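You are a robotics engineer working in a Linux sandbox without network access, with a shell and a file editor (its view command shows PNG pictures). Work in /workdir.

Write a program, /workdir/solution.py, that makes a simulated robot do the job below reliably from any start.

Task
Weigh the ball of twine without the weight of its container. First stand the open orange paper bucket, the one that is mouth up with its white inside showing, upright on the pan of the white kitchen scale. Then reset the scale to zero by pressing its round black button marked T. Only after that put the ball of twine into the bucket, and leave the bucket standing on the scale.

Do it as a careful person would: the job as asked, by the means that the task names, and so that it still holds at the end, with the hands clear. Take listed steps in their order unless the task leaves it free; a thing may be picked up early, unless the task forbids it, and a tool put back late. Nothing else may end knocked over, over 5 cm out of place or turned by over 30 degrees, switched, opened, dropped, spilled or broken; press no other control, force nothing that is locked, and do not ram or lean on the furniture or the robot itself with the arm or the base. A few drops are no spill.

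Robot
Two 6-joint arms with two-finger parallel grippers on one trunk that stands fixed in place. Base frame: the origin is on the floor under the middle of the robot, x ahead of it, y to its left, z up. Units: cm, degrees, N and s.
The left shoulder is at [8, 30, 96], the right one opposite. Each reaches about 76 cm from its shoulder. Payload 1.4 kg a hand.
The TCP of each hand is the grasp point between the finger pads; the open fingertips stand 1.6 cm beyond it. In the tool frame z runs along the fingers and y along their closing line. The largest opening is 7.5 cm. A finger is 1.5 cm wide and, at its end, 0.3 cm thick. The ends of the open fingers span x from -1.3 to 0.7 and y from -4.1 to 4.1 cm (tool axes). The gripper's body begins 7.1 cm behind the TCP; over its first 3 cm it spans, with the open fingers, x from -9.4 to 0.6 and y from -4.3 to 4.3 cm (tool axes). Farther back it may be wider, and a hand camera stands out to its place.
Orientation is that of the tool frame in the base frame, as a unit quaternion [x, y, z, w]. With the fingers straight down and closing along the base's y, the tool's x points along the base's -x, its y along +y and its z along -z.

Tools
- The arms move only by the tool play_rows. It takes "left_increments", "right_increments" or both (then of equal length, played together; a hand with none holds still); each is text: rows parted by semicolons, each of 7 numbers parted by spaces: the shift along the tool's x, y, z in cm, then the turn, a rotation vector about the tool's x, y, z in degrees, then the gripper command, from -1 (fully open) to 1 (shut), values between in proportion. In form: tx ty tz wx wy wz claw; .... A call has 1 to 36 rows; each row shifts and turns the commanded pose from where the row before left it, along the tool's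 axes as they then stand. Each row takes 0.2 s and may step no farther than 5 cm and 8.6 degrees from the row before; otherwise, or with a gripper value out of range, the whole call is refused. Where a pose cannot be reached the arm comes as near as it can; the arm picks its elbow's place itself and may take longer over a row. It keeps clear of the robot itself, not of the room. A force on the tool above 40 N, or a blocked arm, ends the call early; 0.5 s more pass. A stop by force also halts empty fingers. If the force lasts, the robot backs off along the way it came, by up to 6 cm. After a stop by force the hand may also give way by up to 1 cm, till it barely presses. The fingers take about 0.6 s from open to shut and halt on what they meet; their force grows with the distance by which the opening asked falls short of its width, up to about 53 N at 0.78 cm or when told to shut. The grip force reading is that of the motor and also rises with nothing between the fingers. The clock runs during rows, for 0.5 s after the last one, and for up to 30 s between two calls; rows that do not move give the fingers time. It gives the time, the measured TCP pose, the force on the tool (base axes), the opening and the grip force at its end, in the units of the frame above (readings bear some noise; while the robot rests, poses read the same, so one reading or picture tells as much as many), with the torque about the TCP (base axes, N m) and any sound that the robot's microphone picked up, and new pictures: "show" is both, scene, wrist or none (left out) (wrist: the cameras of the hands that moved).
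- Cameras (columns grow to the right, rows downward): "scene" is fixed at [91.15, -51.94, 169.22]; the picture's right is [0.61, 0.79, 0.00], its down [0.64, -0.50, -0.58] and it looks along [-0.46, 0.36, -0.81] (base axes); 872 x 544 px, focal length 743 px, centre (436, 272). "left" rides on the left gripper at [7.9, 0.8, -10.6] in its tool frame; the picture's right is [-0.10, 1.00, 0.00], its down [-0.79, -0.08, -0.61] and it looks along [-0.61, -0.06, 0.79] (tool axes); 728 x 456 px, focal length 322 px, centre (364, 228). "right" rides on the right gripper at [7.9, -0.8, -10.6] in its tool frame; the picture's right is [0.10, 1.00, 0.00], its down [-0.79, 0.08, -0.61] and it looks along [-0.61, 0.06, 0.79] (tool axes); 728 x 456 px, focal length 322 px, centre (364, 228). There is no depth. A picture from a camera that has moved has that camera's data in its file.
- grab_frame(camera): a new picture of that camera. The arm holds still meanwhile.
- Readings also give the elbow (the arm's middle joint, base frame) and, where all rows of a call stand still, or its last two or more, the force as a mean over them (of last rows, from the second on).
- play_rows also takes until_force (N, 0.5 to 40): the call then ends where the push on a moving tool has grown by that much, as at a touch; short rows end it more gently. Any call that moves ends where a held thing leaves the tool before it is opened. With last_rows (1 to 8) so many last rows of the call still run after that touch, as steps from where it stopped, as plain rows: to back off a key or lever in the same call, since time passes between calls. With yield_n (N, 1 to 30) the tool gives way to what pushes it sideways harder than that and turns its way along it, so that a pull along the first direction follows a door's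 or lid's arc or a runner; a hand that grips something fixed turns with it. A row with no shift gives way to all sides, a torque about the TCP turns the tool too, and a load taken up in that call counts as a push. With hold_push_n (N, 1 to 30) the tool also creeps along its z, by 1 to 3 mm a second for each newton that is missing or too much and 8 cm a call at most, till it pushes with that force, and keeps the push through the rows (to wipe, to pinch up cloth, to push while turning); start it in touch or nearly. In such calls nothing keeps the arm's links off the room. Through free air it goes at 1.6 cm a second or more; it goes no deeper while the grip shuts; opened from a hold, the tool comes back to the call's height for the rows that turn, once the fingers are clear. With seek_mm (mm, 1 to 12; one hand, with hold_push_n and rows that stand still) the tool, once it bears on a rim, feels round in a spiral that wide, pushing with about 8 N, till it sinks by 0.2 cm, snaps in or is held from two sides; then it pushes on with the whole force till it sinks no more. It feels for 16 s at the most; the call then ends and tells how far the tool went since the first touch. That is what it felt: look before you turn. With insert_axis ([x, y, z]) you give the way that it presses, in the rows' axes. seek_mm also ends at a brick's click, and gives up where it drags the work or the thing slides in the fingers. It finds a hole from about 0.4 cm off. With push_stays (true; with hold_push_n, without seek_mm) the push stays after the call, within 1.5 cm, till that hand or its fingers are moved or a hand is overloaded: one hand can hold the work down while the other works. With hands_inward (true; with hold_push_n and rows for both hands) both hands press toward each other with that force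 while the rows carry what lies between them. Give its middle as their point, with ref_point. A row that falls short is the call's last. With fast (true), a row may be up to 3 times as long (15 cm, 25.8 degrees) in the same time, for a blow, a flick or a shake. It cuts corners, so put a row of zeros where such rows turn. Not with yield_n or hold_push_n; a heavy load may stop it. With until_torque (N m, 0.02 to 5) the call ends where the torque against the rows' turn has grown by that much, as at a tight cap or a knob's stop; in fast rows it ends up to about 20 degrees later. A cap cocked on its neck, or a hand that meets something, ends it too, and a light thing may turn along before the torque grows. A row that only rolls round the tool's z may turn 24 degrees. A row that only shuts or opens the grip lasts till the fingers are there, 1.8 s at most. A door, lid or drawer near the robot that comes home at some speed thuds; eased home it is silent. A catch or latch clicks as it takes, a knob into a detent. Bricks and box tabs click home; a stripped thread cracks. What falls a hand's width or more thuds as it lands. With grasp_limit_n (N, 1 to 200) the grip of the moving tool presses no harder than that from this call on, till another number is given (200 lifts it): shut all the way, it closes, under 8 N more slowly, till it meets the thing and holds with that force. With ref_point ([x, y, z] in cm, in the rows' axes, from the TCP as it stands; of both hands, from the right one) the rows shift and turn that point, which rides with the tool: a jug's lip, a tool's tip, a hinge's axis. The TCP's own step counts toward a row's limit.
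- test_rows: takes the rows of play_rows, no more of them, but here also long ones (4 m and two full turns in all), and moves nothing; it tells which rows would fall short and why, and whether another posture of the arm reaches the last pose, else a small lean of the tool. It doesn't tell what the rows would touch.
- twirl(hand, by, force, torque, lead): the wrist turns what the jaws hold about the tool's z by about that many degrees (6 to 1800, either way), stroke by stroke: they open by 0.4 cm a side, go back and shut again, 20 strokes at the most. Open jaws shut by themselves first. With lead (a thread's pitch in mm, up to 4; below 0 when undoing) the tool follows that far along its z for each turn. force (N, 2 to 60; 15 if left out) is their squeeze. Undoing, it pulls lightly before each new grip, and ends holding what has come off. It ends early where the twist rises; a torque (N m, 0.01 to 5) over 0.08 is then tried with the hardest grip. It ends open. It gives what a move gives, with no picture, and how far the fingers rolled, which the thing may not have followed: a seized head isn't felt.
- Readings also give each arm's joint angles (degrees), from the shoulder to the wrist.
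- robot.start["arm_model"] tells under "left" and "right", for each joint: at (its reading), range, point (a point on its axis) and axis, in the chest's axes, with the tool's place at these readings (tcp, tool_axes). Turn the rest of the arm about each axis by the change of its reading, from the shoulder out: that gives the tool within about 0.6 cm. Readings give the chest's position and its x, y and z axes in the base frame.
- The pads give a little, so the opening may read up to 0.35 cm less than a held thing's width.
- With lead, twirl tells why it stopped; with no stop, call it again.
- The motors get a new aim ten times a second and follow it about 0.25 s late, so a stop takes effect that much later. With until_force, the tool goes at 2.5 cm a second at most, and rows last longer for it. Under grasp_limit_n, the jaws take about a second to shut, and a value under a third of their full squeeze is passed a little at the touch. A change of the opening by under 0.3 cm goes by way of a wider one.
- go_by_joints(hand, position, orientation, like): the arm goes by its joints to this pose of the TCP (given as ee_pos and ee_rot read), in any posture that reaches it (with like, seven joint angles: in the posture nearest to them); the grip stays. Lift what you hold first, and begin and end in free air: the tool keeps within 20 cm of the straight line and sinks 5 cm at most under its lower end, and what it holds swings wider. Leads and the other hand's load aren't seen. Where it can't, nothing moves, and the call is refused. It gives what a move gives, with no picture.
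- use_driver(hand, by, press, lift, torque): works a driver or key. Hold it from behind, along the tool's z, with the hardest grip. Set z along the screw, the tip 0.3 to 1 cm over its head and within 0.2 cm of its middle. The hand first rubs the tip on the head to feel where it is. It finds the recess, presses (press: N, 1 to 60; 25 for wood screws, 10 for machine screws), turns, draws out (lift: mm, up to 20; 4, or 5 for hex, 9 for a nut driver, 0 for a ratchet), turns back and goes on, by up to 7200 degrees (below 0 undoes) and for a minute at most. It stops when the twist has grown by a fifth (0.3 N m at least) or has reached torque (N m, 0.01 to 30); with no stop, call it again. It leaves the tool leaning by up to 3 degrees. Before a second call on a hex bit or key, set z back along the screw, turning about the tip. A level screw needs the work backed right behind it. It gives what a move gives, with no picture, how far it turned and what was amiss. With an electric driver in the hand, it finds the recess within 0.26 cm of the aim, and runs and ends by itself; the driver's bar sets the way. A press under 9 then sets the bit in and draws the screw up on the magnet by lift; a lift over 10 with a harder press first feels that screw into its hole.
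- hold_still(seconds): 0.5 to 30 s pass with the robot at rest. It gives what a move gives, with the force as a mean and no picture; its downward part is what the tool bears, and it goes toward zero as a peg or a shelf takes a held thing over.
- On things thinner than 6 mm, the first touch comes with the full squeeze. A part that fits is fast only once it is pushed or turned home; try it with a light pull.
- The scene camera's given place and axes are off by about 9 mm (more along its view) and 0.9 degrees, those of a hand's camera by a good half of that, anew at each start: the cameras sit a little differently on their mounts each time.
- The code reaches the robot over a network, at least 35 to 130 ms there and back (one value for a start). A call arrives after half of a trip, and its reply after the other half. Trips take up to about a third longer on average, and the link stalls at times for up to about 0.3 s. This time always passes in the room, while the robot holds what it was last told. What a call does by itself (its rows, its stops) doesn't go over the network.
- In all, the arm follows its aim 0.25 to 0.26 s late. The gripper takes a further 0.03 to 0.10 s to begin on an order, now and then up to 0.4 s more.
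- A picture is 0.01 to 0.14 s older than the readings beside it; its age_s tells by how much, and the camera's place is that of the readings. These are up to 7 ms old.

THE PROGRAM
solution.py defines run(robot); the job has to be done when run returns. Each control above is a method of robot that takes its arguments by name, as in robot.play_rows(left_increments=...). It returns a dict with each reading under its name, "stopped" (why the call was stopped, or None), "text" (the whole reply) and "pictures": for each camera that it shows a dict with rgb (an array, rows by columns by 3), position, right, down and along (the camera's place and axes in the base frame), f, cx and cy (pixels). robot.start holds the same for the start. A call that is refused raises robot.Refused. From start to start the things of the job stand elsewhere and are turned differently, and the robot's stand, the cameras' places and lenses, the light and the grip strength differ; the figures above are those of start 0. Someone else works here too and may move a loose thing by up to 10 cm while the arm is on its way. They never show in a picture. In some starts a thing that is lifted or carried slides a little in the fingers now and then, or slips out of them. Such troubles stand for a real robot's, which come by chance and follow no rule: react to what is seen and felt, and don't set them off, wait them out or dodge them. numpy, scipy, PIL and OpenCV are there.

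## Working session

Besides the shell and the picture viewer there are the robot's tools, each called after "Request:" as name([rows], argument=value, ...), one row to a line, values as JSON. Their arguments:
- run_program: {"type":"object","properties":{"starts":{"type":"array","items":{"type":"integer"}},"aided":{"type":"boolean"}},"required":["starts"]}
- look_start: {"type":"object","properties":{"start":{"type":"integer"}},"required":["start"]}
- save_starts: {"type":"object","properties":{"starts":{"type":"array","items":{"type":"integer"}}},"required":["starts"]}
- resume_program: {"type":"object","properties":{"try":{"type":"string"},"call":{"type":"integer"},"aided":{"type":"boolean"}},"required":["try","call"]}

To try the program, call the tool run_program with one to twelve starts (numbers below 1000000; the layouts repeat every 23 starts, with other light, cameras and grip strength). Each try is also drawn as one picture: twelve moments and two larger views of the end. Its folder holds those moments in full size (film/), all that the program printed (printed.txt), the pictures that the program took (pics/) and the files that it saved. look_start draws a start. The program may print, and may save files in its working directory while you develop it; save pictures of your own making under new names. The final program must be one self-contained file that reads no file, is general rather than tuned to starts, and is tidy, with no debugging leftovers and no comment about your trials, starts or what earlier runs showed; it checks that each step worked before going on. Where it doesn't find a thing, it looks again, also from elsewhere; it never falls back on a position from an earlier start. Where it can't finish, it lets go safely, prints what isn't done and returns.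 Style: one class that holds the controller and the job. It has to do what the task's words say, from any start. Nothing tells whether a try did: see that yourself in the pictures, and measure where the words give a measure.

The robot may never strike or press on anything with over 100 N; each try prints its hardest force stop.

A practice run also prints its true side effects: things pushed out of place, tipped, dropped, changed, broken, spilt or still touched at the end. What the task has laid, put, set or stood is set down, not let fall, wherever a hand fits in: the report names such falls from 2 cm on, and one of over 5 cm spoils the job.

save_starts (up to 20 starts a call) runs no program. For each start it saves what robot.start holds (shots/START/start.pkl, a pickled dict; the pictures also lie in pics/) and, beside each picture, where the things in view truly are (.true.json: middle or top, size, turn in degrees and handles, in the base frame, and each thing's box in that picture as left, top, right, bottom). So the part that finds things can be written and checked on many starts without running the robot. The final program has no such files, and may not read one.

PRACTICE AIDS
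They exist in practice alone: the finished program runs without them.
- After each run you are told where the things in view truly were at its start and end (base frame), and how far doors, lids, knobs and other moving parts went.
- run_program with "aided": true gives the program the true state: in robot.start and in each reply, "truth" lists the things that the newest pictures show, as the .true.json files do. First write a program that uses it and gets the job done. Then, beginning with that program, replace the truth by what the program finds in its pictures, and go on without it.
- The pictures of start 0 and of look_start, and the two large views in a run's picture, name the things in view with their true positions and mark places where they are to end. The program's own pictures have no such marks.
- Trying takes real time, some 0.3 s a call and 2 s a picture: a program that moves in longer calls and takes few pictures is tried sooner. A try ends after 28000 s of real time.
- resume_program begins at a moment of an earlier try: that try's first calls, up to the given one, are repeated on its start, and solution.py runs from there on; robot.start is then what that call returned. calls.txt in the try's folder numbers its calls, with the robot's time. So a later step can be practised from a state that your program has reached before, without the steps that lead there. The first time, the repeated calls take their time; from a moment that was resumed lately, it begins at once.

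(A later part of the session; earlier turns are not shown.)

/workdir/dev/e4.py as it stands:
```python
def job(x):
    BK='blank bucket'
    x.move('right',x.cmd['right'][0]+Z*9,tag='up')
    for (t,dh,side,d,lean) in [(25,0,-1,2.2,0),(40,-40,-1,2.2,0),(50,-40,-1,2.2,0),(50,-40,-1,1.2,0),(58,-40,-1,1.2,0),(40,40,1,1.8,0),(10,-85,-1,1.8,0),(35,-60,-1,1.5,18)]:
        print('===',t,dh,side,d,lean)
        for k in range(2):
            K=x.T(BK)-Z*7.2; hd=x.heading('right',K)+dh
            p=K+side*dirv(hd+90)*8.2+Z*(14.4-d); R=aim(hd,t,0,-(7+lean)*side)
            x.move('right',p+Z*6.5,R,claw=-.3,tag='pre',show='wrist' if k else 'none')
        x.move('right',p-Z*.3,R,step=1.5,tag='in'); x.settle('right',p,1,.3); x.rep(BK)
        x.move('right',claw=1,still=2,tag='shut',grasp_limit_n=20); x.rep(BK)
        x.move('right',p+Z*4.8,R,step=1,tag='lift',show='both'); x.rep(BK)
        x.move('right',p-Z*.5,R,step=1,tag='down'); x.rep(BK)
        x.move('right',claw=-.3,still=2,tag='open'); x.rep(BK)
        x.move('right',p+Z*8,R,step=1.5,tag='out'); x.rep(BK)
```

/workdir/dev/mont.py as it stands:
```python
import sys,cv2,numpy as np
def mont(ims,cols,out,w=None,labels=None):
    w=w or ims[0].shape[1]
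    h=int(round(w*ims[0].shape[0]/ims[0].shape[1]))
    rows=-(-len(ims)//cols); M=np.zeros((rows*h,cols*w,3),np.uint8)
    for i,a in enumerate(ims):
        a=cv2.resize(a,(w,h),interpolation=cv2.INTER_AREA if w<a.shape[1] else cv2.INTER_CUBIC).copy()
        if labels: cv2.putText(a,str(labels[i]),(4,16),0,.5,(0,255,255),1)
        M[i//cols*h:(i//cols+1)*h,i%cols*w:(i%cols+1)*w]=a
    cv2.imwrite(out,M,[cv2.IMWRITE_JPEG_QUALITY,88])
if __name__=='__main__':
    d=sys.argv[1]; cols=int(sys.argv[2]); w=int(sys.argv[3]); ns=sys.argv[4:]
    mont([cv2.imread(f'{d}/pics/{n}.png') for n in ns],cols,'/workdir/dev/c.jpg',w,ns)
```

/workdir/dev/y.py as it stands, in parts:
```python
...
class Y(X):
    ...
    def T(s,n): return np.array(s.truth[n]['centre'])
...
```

```bash
cd /workdir; d=$(ls -d runs/* | tail -1); grep -v -E '^(corr|pre|out|open|down)' $d/printed.txt | sed -E 's/ right t [0-9.]+ cmd \[[^]]*\]//; s/blank bucket//' | awk '/^ /{printf "%s",$0;next}{printf "\n%s",$0}' | cut -c1-200; ls $d/pics | grep png | sed 's/.png//' | tr '\n' ' '
```

```text
up err [ 0.04  0.   -0.52] rot [-0.   1.1 -0.1] F [-1.7, 0.0, -2.0] gap 7.49 0.1 None 
=== 25 0 -1 2.2 0
in err [0.07 0.12 0.86] rot [-0.2 -0.5 -0.2] F [-4.8, 1.0, 1.6] gap 4.89 0.1 None       [56.3, -23.5, 82.2] 0 
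shut err [0.08 0.13 0.57] rot [-0.1 -0.3 -0.1] F [-2.0, 1.3, 1.2] gap 0.34 19.6 None       [56.1, -23.7, 82.2] 0 
lift err [-0.2  -0.01 -0.96] rot [ 0.1  1.3 -0. ] F [7.0, -0.7, -1.1] gap 0.34 19.9 None       [55.8, -23.7, 86.2] 2       [56.3, -23.8, 82.5] 1       [56.2, -23.9, 82.2] 0       [56.2, -23.9, 82.2] 0
=== 40 -40 -1 2.2 0
in err [ 0.06 -0.18  0.6 ] rot [ 0.2 -0.5  0.3] F [0.3, 0.7, 2.0] gap 4.91 0.1 None       [56.2, -23.9, 82.2] 0 
shut err [ 0.16 -0.17  0.5 ] rot [ 0.1 -0.5  0.1] F [1.8, 0.2, 2.1] gap 0.34 19.2 None       [55.9, -24.0, 82.2] 0 
lift err [-0.47 -0.19 -0.8 ] rot [-0.2  1.4  0.1] F [-0.1, -0.4, -2.2] gap 0.36 15.8 None       [54.8, -24.6, 85.0] 6       [56.0, -24.0, 82.3] 1       [56.1, -24.0, 82.2] 0       [56.1, -24.0, 82.2] 
=== 50 -40 -1 2.2 0
in err [ 0.02 -0.11  0.63] rot [ 0.2 -0.4 -0.2] F [-0.6, 0.0, 2.4] gap 4.89 0.0 None       [59.2, -30.7, 82.2] 0 
shut err [ 0.31 -0.12  0.71] rot [ 0.3 -1.4 -0. ] F [-1.5, 0.0, 1.1] gap 0.38 19.6 None       [58.1, -29.3, 82.2] 1 
lift err [-0.44 -0.06 -1.06] rot [ 0.3  1.5 -0.1] F [-0.1, 0.3, -2.9] gap 0.37 18.6 None       [56.9, -29.5, 85.2] 5       [58.0, -29.5, 82.5] 3       [57.9, -29.7, 82.2] 0       [57.9, -29.7, 82.2] 0
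=== 50 -40 -1 1.2 0
in err [-0.   -0.06  0.71] rot [ 0.1 -0.8  0.1] F [0.7, 0.2, 2.2] gap 4.87 0.0 None       [57.9, -29.7, 82.2] 0 
shut err [-0.04 -0.13  0.51] rot [ 0.  -0.7  0. ] F [0.7, 0.0, 1.5] gap 0.34 20.3 None       [57.5, -29.5, 82.2] 0 
lift err [-0.49 -0.04 -1.09] rot [ 0.1  1.3 -0. ] F [0.1, 0.3, -2.3] gap 0.34 20.2 None       [56.7, -29.7, 85.6] 3       [57.6, -29.7, 82.4] 2       [57.5, -29.9, 82.2] 0       [57.5, -29.9, 82.2] 0 
=== 58 -40 -1 1.2 0
in err [ 0.07 -0.24  0.58] rot [ 0.3 -0.3 -0.1] F [0.3, 0.7, 3.2] gap 4.92 0.0 None       [57.5, -29.9, 82.2] 0 
shut err [ 0.07 -0.25  0.48] rot [ 0.  -0.4 -0.1] F [-0.7, 0.6, 2.1] gap 0.37 19.6 None       [57.5, -30.1, 82.3] 1 
lift err [-0.49 -0.26 -1.01] rot [ 0.1  1.5 -0.1] F [-0.6, -1.4, -4.5] gap 0.32 19.6 None       [56.9, -30.1, 85.7] 1       [57.4, -30.2, 82.4] 2       [57.5, -30.1, 82.2] 0       [57.5, -30.1, 82.2] 
=== 40 40 1 1.8 0
in err [-0.07 -0.47  0.67] rot [-0.  -0.6 -0.9] F [-0.6, -0.6, 2.3] gap 4.88 0.2 None       [57.5, -30.1, 82.2] 0 
shut err [-0.1  -0.31  0.55] rot [-0.1 -0.5 -0.2] F [-1.4, -0.5, 0.7] gap 0.31 19.5 None       [57.6, -30.1, 82.2] 0 
lift err [-0.67 -0.11 -1.03] rot [-0.2  1.6 -0.4] F [-0.2, 0.5, -1.9] gap 0.31 19.6 None       [56.7, -30.1, 85.9] 2       [57.1, -30.2, 82.3] 1       [57.1, -30.2, 82.2] 0       [57.1, -30.2, 82.2] 0
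=== 10 -85 -1 1.8 0
in err [-0.22 -0.24  0.69] rot [-0.2 -0.2  0.5] F [4.9, -0.4, 1.2] gap 4.89 0.1 None       [57.1, -30.2, 82.2] 0 
shut err [-0.32 -0.28  0.46] rot [-0.1 -0.2 -0.3] F [-2.5, -0.8, -0.6] gap 0.35 20.3 None       [57.1, -31.1, 82.3] 1 
lift err [-0.67 -0.17 -0.9 ] rot [ 0.1  1.4 -0.4] F [1.1, 0.4, -2.0] gap 0.35 20.2 None       [56.3, -31.0, 86.1] 1       [56.7, -31.1, 82.5] 1       [56.8, -31.0, 82.2] 0       [56.8, -31.0, 82.2] 0 
=== 35 -60 -1 1.5 18
in err [-0.12 -0.18  0.63] rot [ 0.2 -0.5 -0.2] F [1.0, 1.2, 3.4] gap 4.85 0.1 None       [56.8, -31.0, 82.2] 0 
shut err [-0.3  -0.27  0.37] rot [-0.1 -0.3 -0.1] F [1.1, -0.5, 1.3] gap 0.0 21.0 None       [65.8, -23.4, 82.2] 0 
lift err [-0.53 -0.15 -0.57] rot [ 0.   0.7 -0.2] F [0.5, -0.5, -2.6] gap 0.0 20.7 None       [65.8, -23.4, 82.2] 0       [65.8, -23.4, 82.2] 0       [65.8, -23.4, 82.2] 0       [65.8, -23.4, 82.2] 0 
000_left 000_right 000_scene 003_right 009_right 009_scene 015_right 019_right 019_scene 025_right 030_right 030_scene 036_right 041_right 041_scene 047_right 051_right 051_scene 057_right 062_right 062_scene 068_right 074_right 074_scene 080_right 085_right 085_scene 
```

```bash
cd /workdir; python3 - <<'E'
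import pickle
L=pickle.load(open('runs/006_start1/log.pkl','rb'))
last=None
for i,(tag,r) in enumerate(L):
    b=[t for t in r.get('truth',[]) if t['name']=='blank bucket']
    if b and last and sum(abs(u-v) for u,v in zip(b[0]['centre'][:2],last[:2]))>3: print(i,L[i-1][0],L[i-1][1].get('right_ee_pos'),tag,r.get('t'),r.get('right_ee_pos'),last,b[0]['centre'],b[0]['yaw'],[l for l in r['text'].split('\n') if not l.startswith(('left','right','chest','t:'))])
    if b: last=b[0]['centre']
E
python3 dev/mont.py runs/006_start1 3 600 003_right 009_right 009_scene 015_right 019_right 019_scene 047_right 051_right 051_scene 
```

```text
19 out [51.43, -30.98, 94.44] pre 34.8 [51.55, -31.03, 93.39] [56.1, -24.0, 82.2] [58.7, -29.6, 82.2] 7.0 []
67 corr [49.54, -34.96, 87.87] shut 123.3 [49.44, -35.04, 87.64] [56.8, -31.0, 82.2] [65.8, -23.4, 82.2] 27.0 []
```

View /workdir/dev/c.jpg

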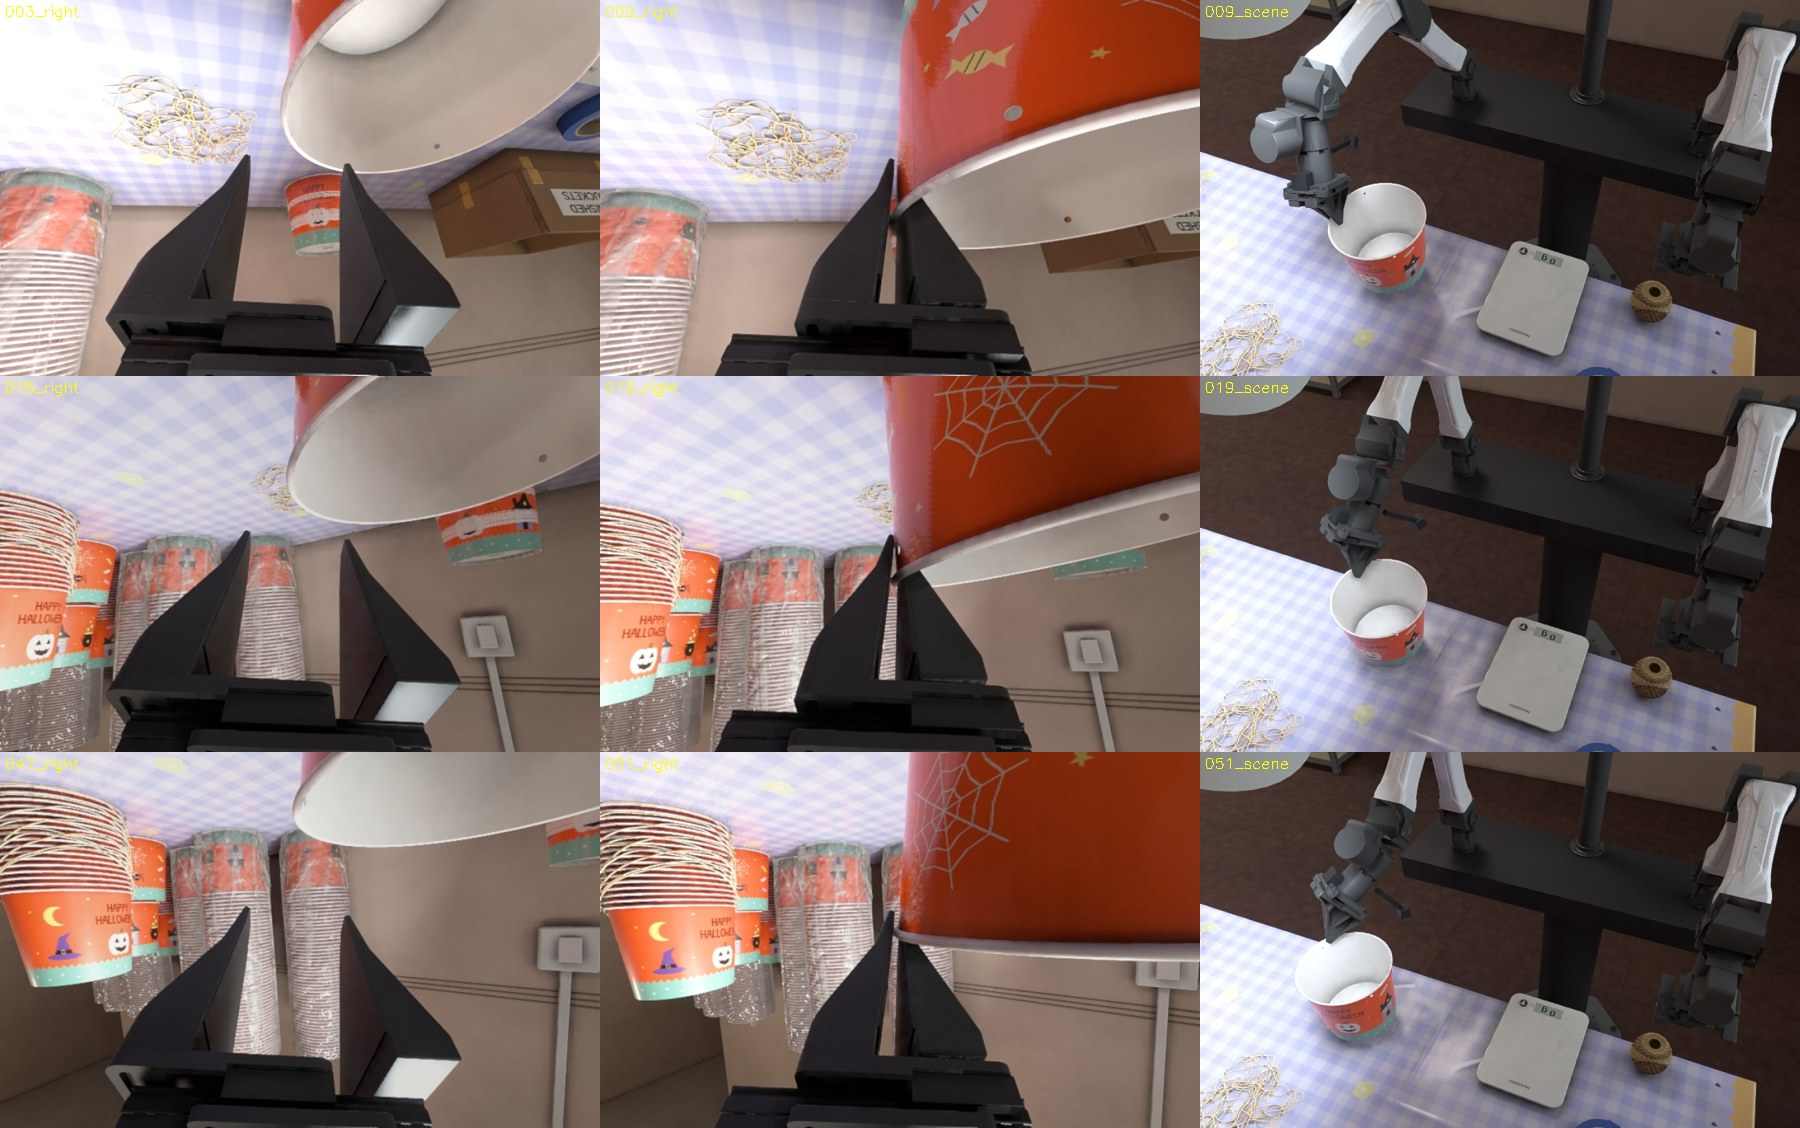

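```bash
cd /workdir
python3 - <<'E'
import pickle,cv2,numpy as np,sys
sys.path.insert(0,'dev')
from mont import mont
ims=[];lb=[]
for s in (0,1,5,7,9,12,13,20):
    d=pickle.load(open(f'shots/{s}/start.pkl','rb'))
    for c in('left','right'):
        P=d['pictures'][c]; im=P['rgb'][...,::-1].copy()
        from scipy.spatial.transform import Rotation as Rot
        p=np.array(d[c+'_ee_pos']);R=Rot.from_quat(d[c+'_ee_rot']).as_matrix()
        im=cv2.resize(im[140:456,60:680],None,fx=1,fy=1)
        for sg in(-1,1):
          for q in([0.6,3.9,1.6],[-.5,3.9,1.6],[.6,3.75,-5.3],[.6,7,-5.3],[.6,7,-7.1],[-9.4,7,-5.3],[-9.4,3.75,-5.3]):
            v=p+R@(np.array(q)*[1,sg,1])-P['position']; u=np.array([v@P['right'],v@P['down']])/(v@P['along'])*P['f']+[P['cx'],P['cy']]
            cv2.circle(im,(int(u[0]-60),int(u[1]-140)),2,(0,255,0),-1)
        ims.append(im); lb.append(f'{s}{c}')
mont(ims[:12],3,'dev/c.jpg',620,lb)
E
```

```text
(no output)
```

View /workdir/dev/c.jpg

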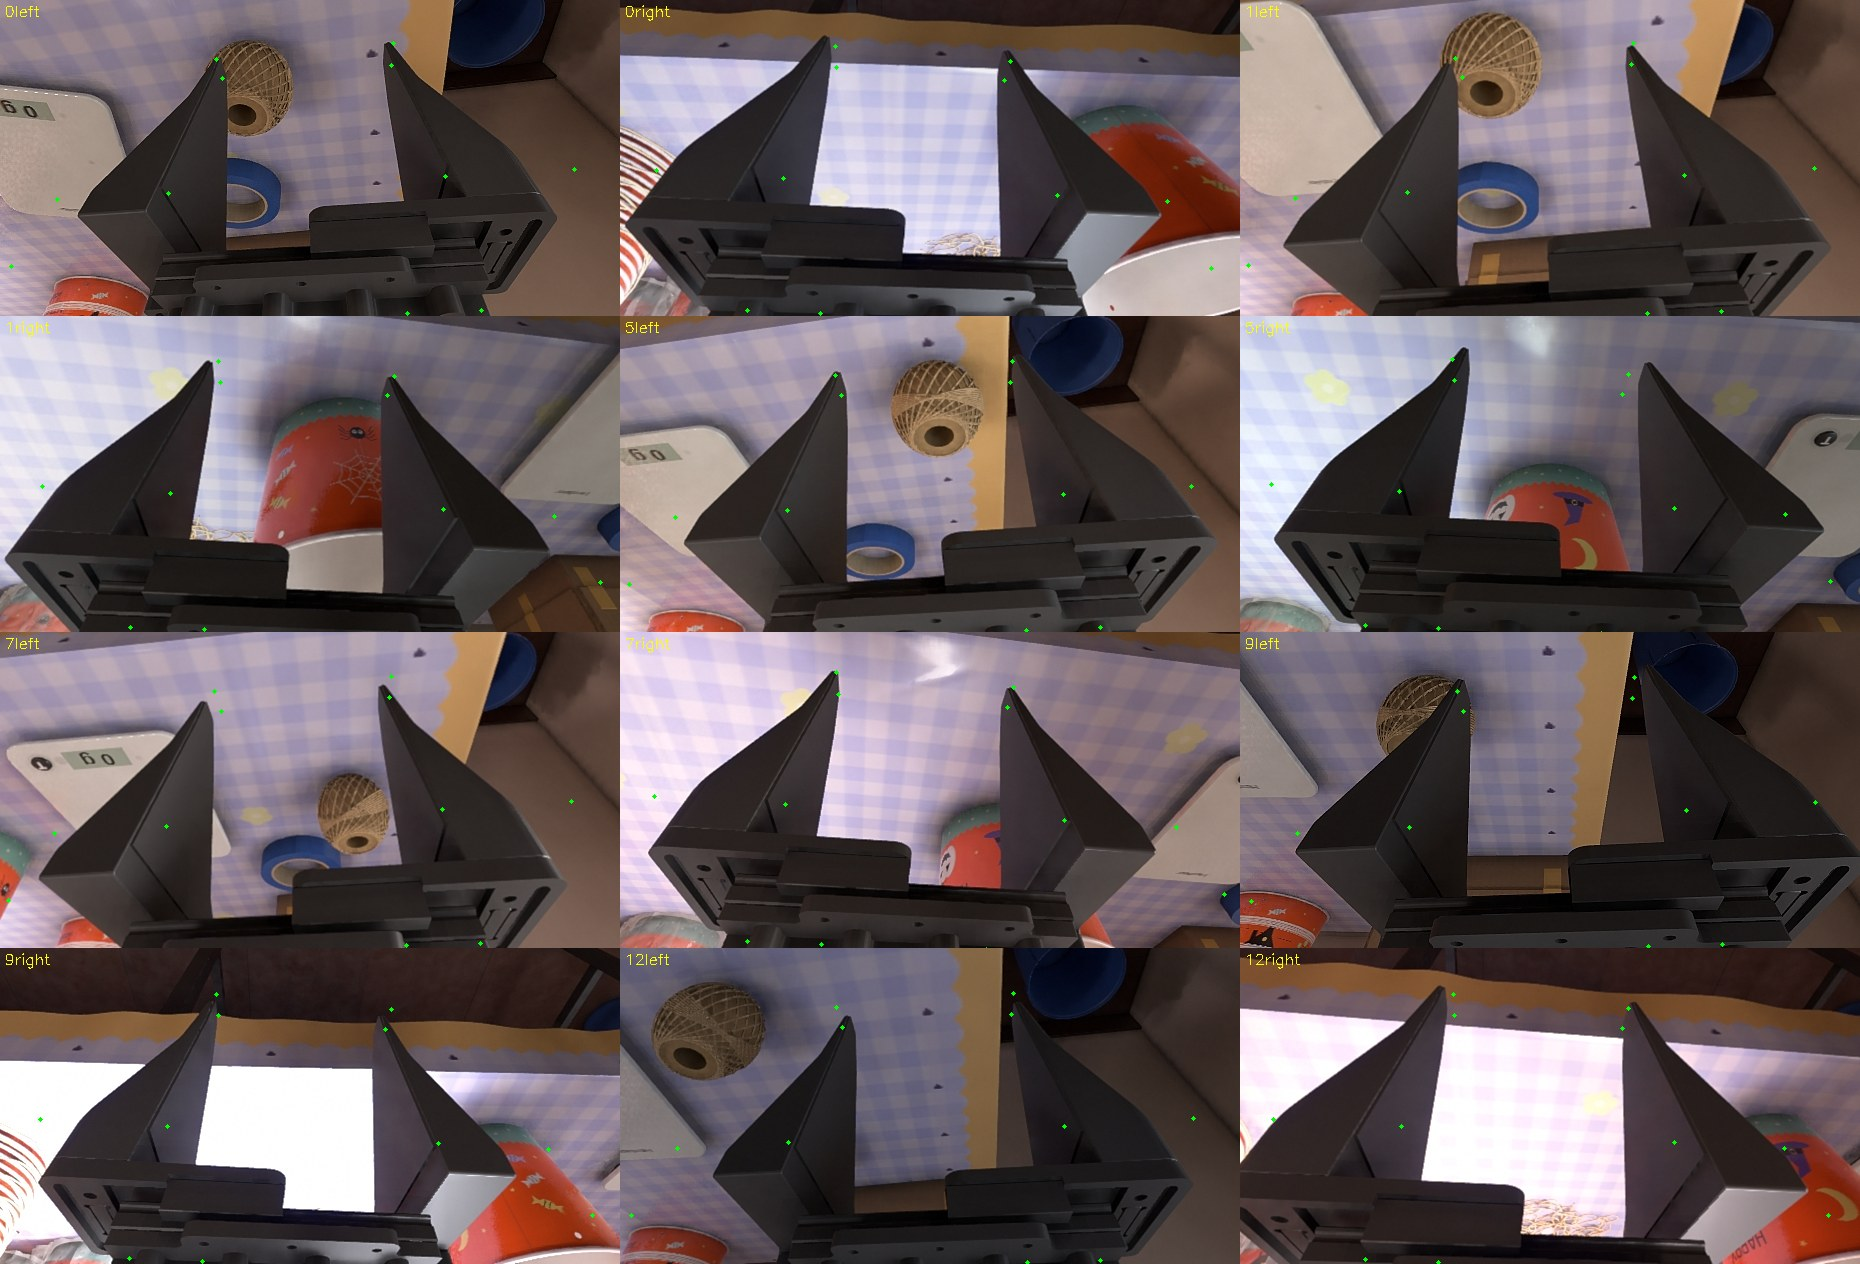

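```bash
cd /workdir; python3 - <<'E'
import pickle,cv2,numpy as np,sys,os
from scipy.spatial.transform import Rotation as Rot
from scipy.optimize import least_squares
def cam(d,c):
    P=d['pictures'][c]; p=np.array(d[c+'_ee_pos']);R=Rot.from_quat(d[c+'_ee_rot']).as_matrix()
    return P,R.T@(P['position']-p),np.array([P['right'],P['down'],P['along']])@R
out=[]
for s in sorted(int(s) for s in os.listdir('shots')):
  d=pickle.load(open(f'shots/{s}/start.pkl','rb'))
  for c in('left','right'):
    P,o,A=cam(d,c); g=P['rgb'].astype(np.float32).mean(2); tips=[];masks=[]
    for sg in(-1,1):
        v=A@(np.array([.55,sg*3.93,1.6])-o); u=v[:2]/v[2]*P['f']+[P['cx'],P['cy']]
        x0,y0=int(u[0])-45,int(u[1])-35; w=g[y0:y0+110,x0:x0+90]
        if np.percentile(w[:50],25)<105 or w[:8].min()<80: break
        m=(w<85).astype(np.uint8); n,l,st,_=cv2.connectedComponentsWithStats(m); k=1+st[1:,4].argmax(); m=l==k
        ys,xs=np.nonzero(m); t=ys.min(); tips.append([xs[ys<=t+1].mean()+x0,t-.5+y0]); masks.append((m,x0,y0,t))
    if len(tips)<2: continue
    tips=np.array(tips)
    def res(e):
        v=(np.array([[.55,-3.93,1.6],[.55,3.93,1.6]])-o-e)@A.T
        return (v[:,:2]/v[:,2:]*P['f']+[P['cx'],P['cy']]-tips).ravel()
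    r=least_squares(res,np.zeros(3)); out.append(r.x); 
    if len(out)<=3:
      print(s,c,r.x.round(2),r.fun.round(1))
      for (m,x0,y0,t),sg in zip(masks,(-1,1)):
        I=[];O=[]
        for dy in(3,10,20,35,55):
            xs=np.nonzero(m[t+dy])[0]; xi,xo=(xs.max()+.5,xs.min()-.5) if sg<0 else (xs.min()-.5,xs.max()+.5)
            ray=lambda x:A.T@np.array([(x+x0-P['cx'])/P['f'],(t+dy+y0-P['cy'])/P['f'],1])
            oo=o+r.x; a=ray(xi); I.append(oo+a*(sg*3.77-oo[1])/a[1]); a=ray(xo); O.append(oo+a*(.6-oo[0])/a[0])
        print('  in',np.round(I,2).tolist(),'\n  out',np.round(O,2).tolist())
print(len(out),np.mean(out,0),np.std(out,0))
E
python3 - <<'E'
import cv2,numpy as np
a=cv2.imread('runs/003_start1/pics/009_left.png')[30:320,0:290]; b=cv2.imread('runs/005_start7/pics/026_right.png')[10:300,300:590]; c=cv2.imread('runs/005_start7/pics/003_left.png')[0:240,220:460]
cv2.imwrite('dev/c.jpg',np.hstack([cv2.resize(x,(600,600),interpolation=cv2.INTER_CUBIC) for x in(a,b,c)]))
E
```

```text
6 right [ 0.66  0.26 -0.84] [ 0.1 -0.6 -0.1  0.7]
  in [[0.35, -3.77, 1.58], [-0.11, -3.77, 1.67], [-0.59, -3.77, 1.52], [-1.05, -3.77, 0.91], [-1.74, -3.77, 0.23]] 
  out [[0.6, -4.03, 1.14], [0.6, -4.15, 0.53], [0.6, -4.26, -0.26], [0.6, -4.5, -1.33], [0.6, -4.69, -2.56]]
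  in [[0.32, 3.77, 1.67], [-0.1, 3.77, 1.68], [-4.59, 3.77, 6.81], [-5.17, 3.77, 5.84], [-5.92, 3.77, 4.61]] 
  out [[0.6, 4.07, 1.3], [0.6, 4.19, 0.74], [0.6, 4.35, -0.01], [0.6, 4.54, -1.04], [0.6, 4.99, -2.21]]
7 left [0.11 0.47 0.4 ] [-0.1 -0.8  0.1  0.8]
  in [[0.33, -3.77, 1.56], [-0.03, -3.77, 1.52], [-0.56, -3.77, 1.47], [-1.01, -3.77, 0.93], [-1.67, -3.77, 0.32]] 
  out [[0.6, -4.05, 1.21], [0.6, -4.13, 0.72], [0.6, -4.27, 0.06], [0.6, -4.43, -0.85], [0.6, -4.25, -1.95]]
  in [[0.39, 3.77, 1.66], [0.08, 3.77, 1.59], [-0.39, 3.77, 1.49], [-0.94, 3.77, 1.13], [-1.58, 3.77, 0.51]] 
  out [[0.6, 4.06, 1.28], [0.6, 4.15, 0.74], [0.6, 4.26, 0.02], [0.6, 4.46, -0.95], [0.6, 4.92, -2.1]]
7 right [ 0.02  0.16 -0.19] [-0.1  1.   0.1 -1.1]
  in [[0.39, -3.77, 1.69], [0.09, -3.77, 1.59], [-0.46, -3.77, 1.63], [-0.9, -3.77, 1.07], [-1.43, -3.77, 0.29]] 
  out [[0.6, -4.05, 1.27], [0.6, -4.15, 0.67], [0.6, -4.27, -0.11], [0.6, -4.5, -1.16], [0.6, -4.51, -2.33]]
  in [[0.34, 3.77, 1.52], [-0.03, 3.77, 1.51], [-0.6, 3.77, 1.51], [-1.05, 3.77, 0.94], [-1.73, 3.77, 0.31]] 
  out [[0.6, 4.03, 1.15], [0.6, 4.13, 0.62], [0.6, 4.25, -0.1], [0.6, 4.43, -1.07], [0.6, 4.81, -2.18]]
17 [-0.05077827 -0.05376112  0.32390543] [0.58571603 0.41503608 1.05201555]
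```

View /workdir/dev/c.jpg

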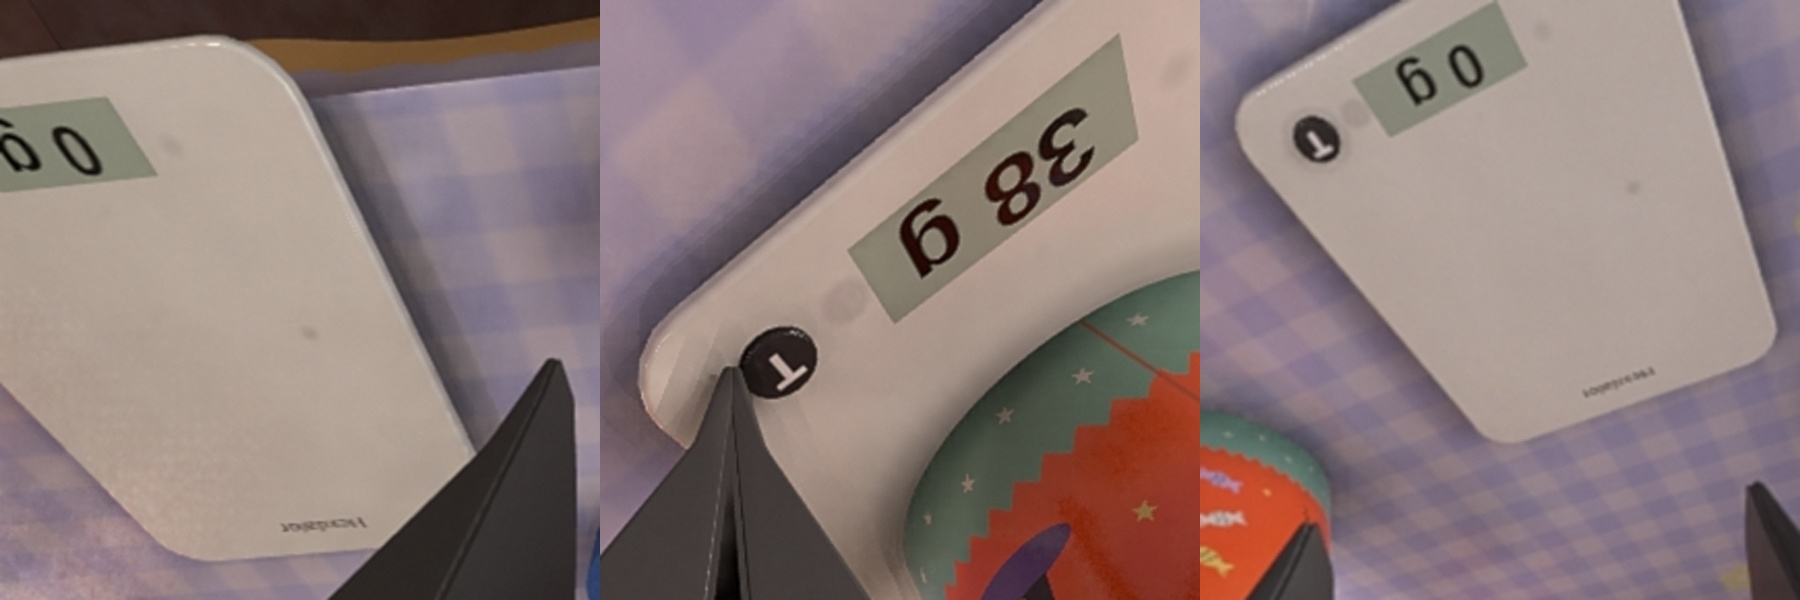

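```bash
cd /workdir; python3 - <<'E'
import pickle,cv2,numpy as np,sys
sys.path.insert(0,'dev')
from mont import mont
ims=[]
for s,c in((19,'scene'),(13,'scene'),(12,'left'),(21,'scene')):
    rgb=pickle.load(open(f'shots/{s}/start.pkl','rb'))['pictures'][c]['rgb']
    l=np.log(cv2.GaussianBlur(rgb.astype(np.float32),(0,0),.8)+8)
    red=l[...,0]-l[...,1]; yel=l[...,1]-l[...,2]; li=l.mean(2)
    hp=cv2.GaussianBlur(np.abs(li-cv2.GaussianBlur(li,(0,0),2.5)),(0,0),3)
    for f in(128+red*200,128+yel*400,hp*2500):
        ims.append(cv2.applyColorMap(np.clip(f,0,255).astype(np.uint8),cv2.COLORMAP_TURBO))
mont(ims,3,'dev/c.jpg',560)
E
```

```text
(no output)
```

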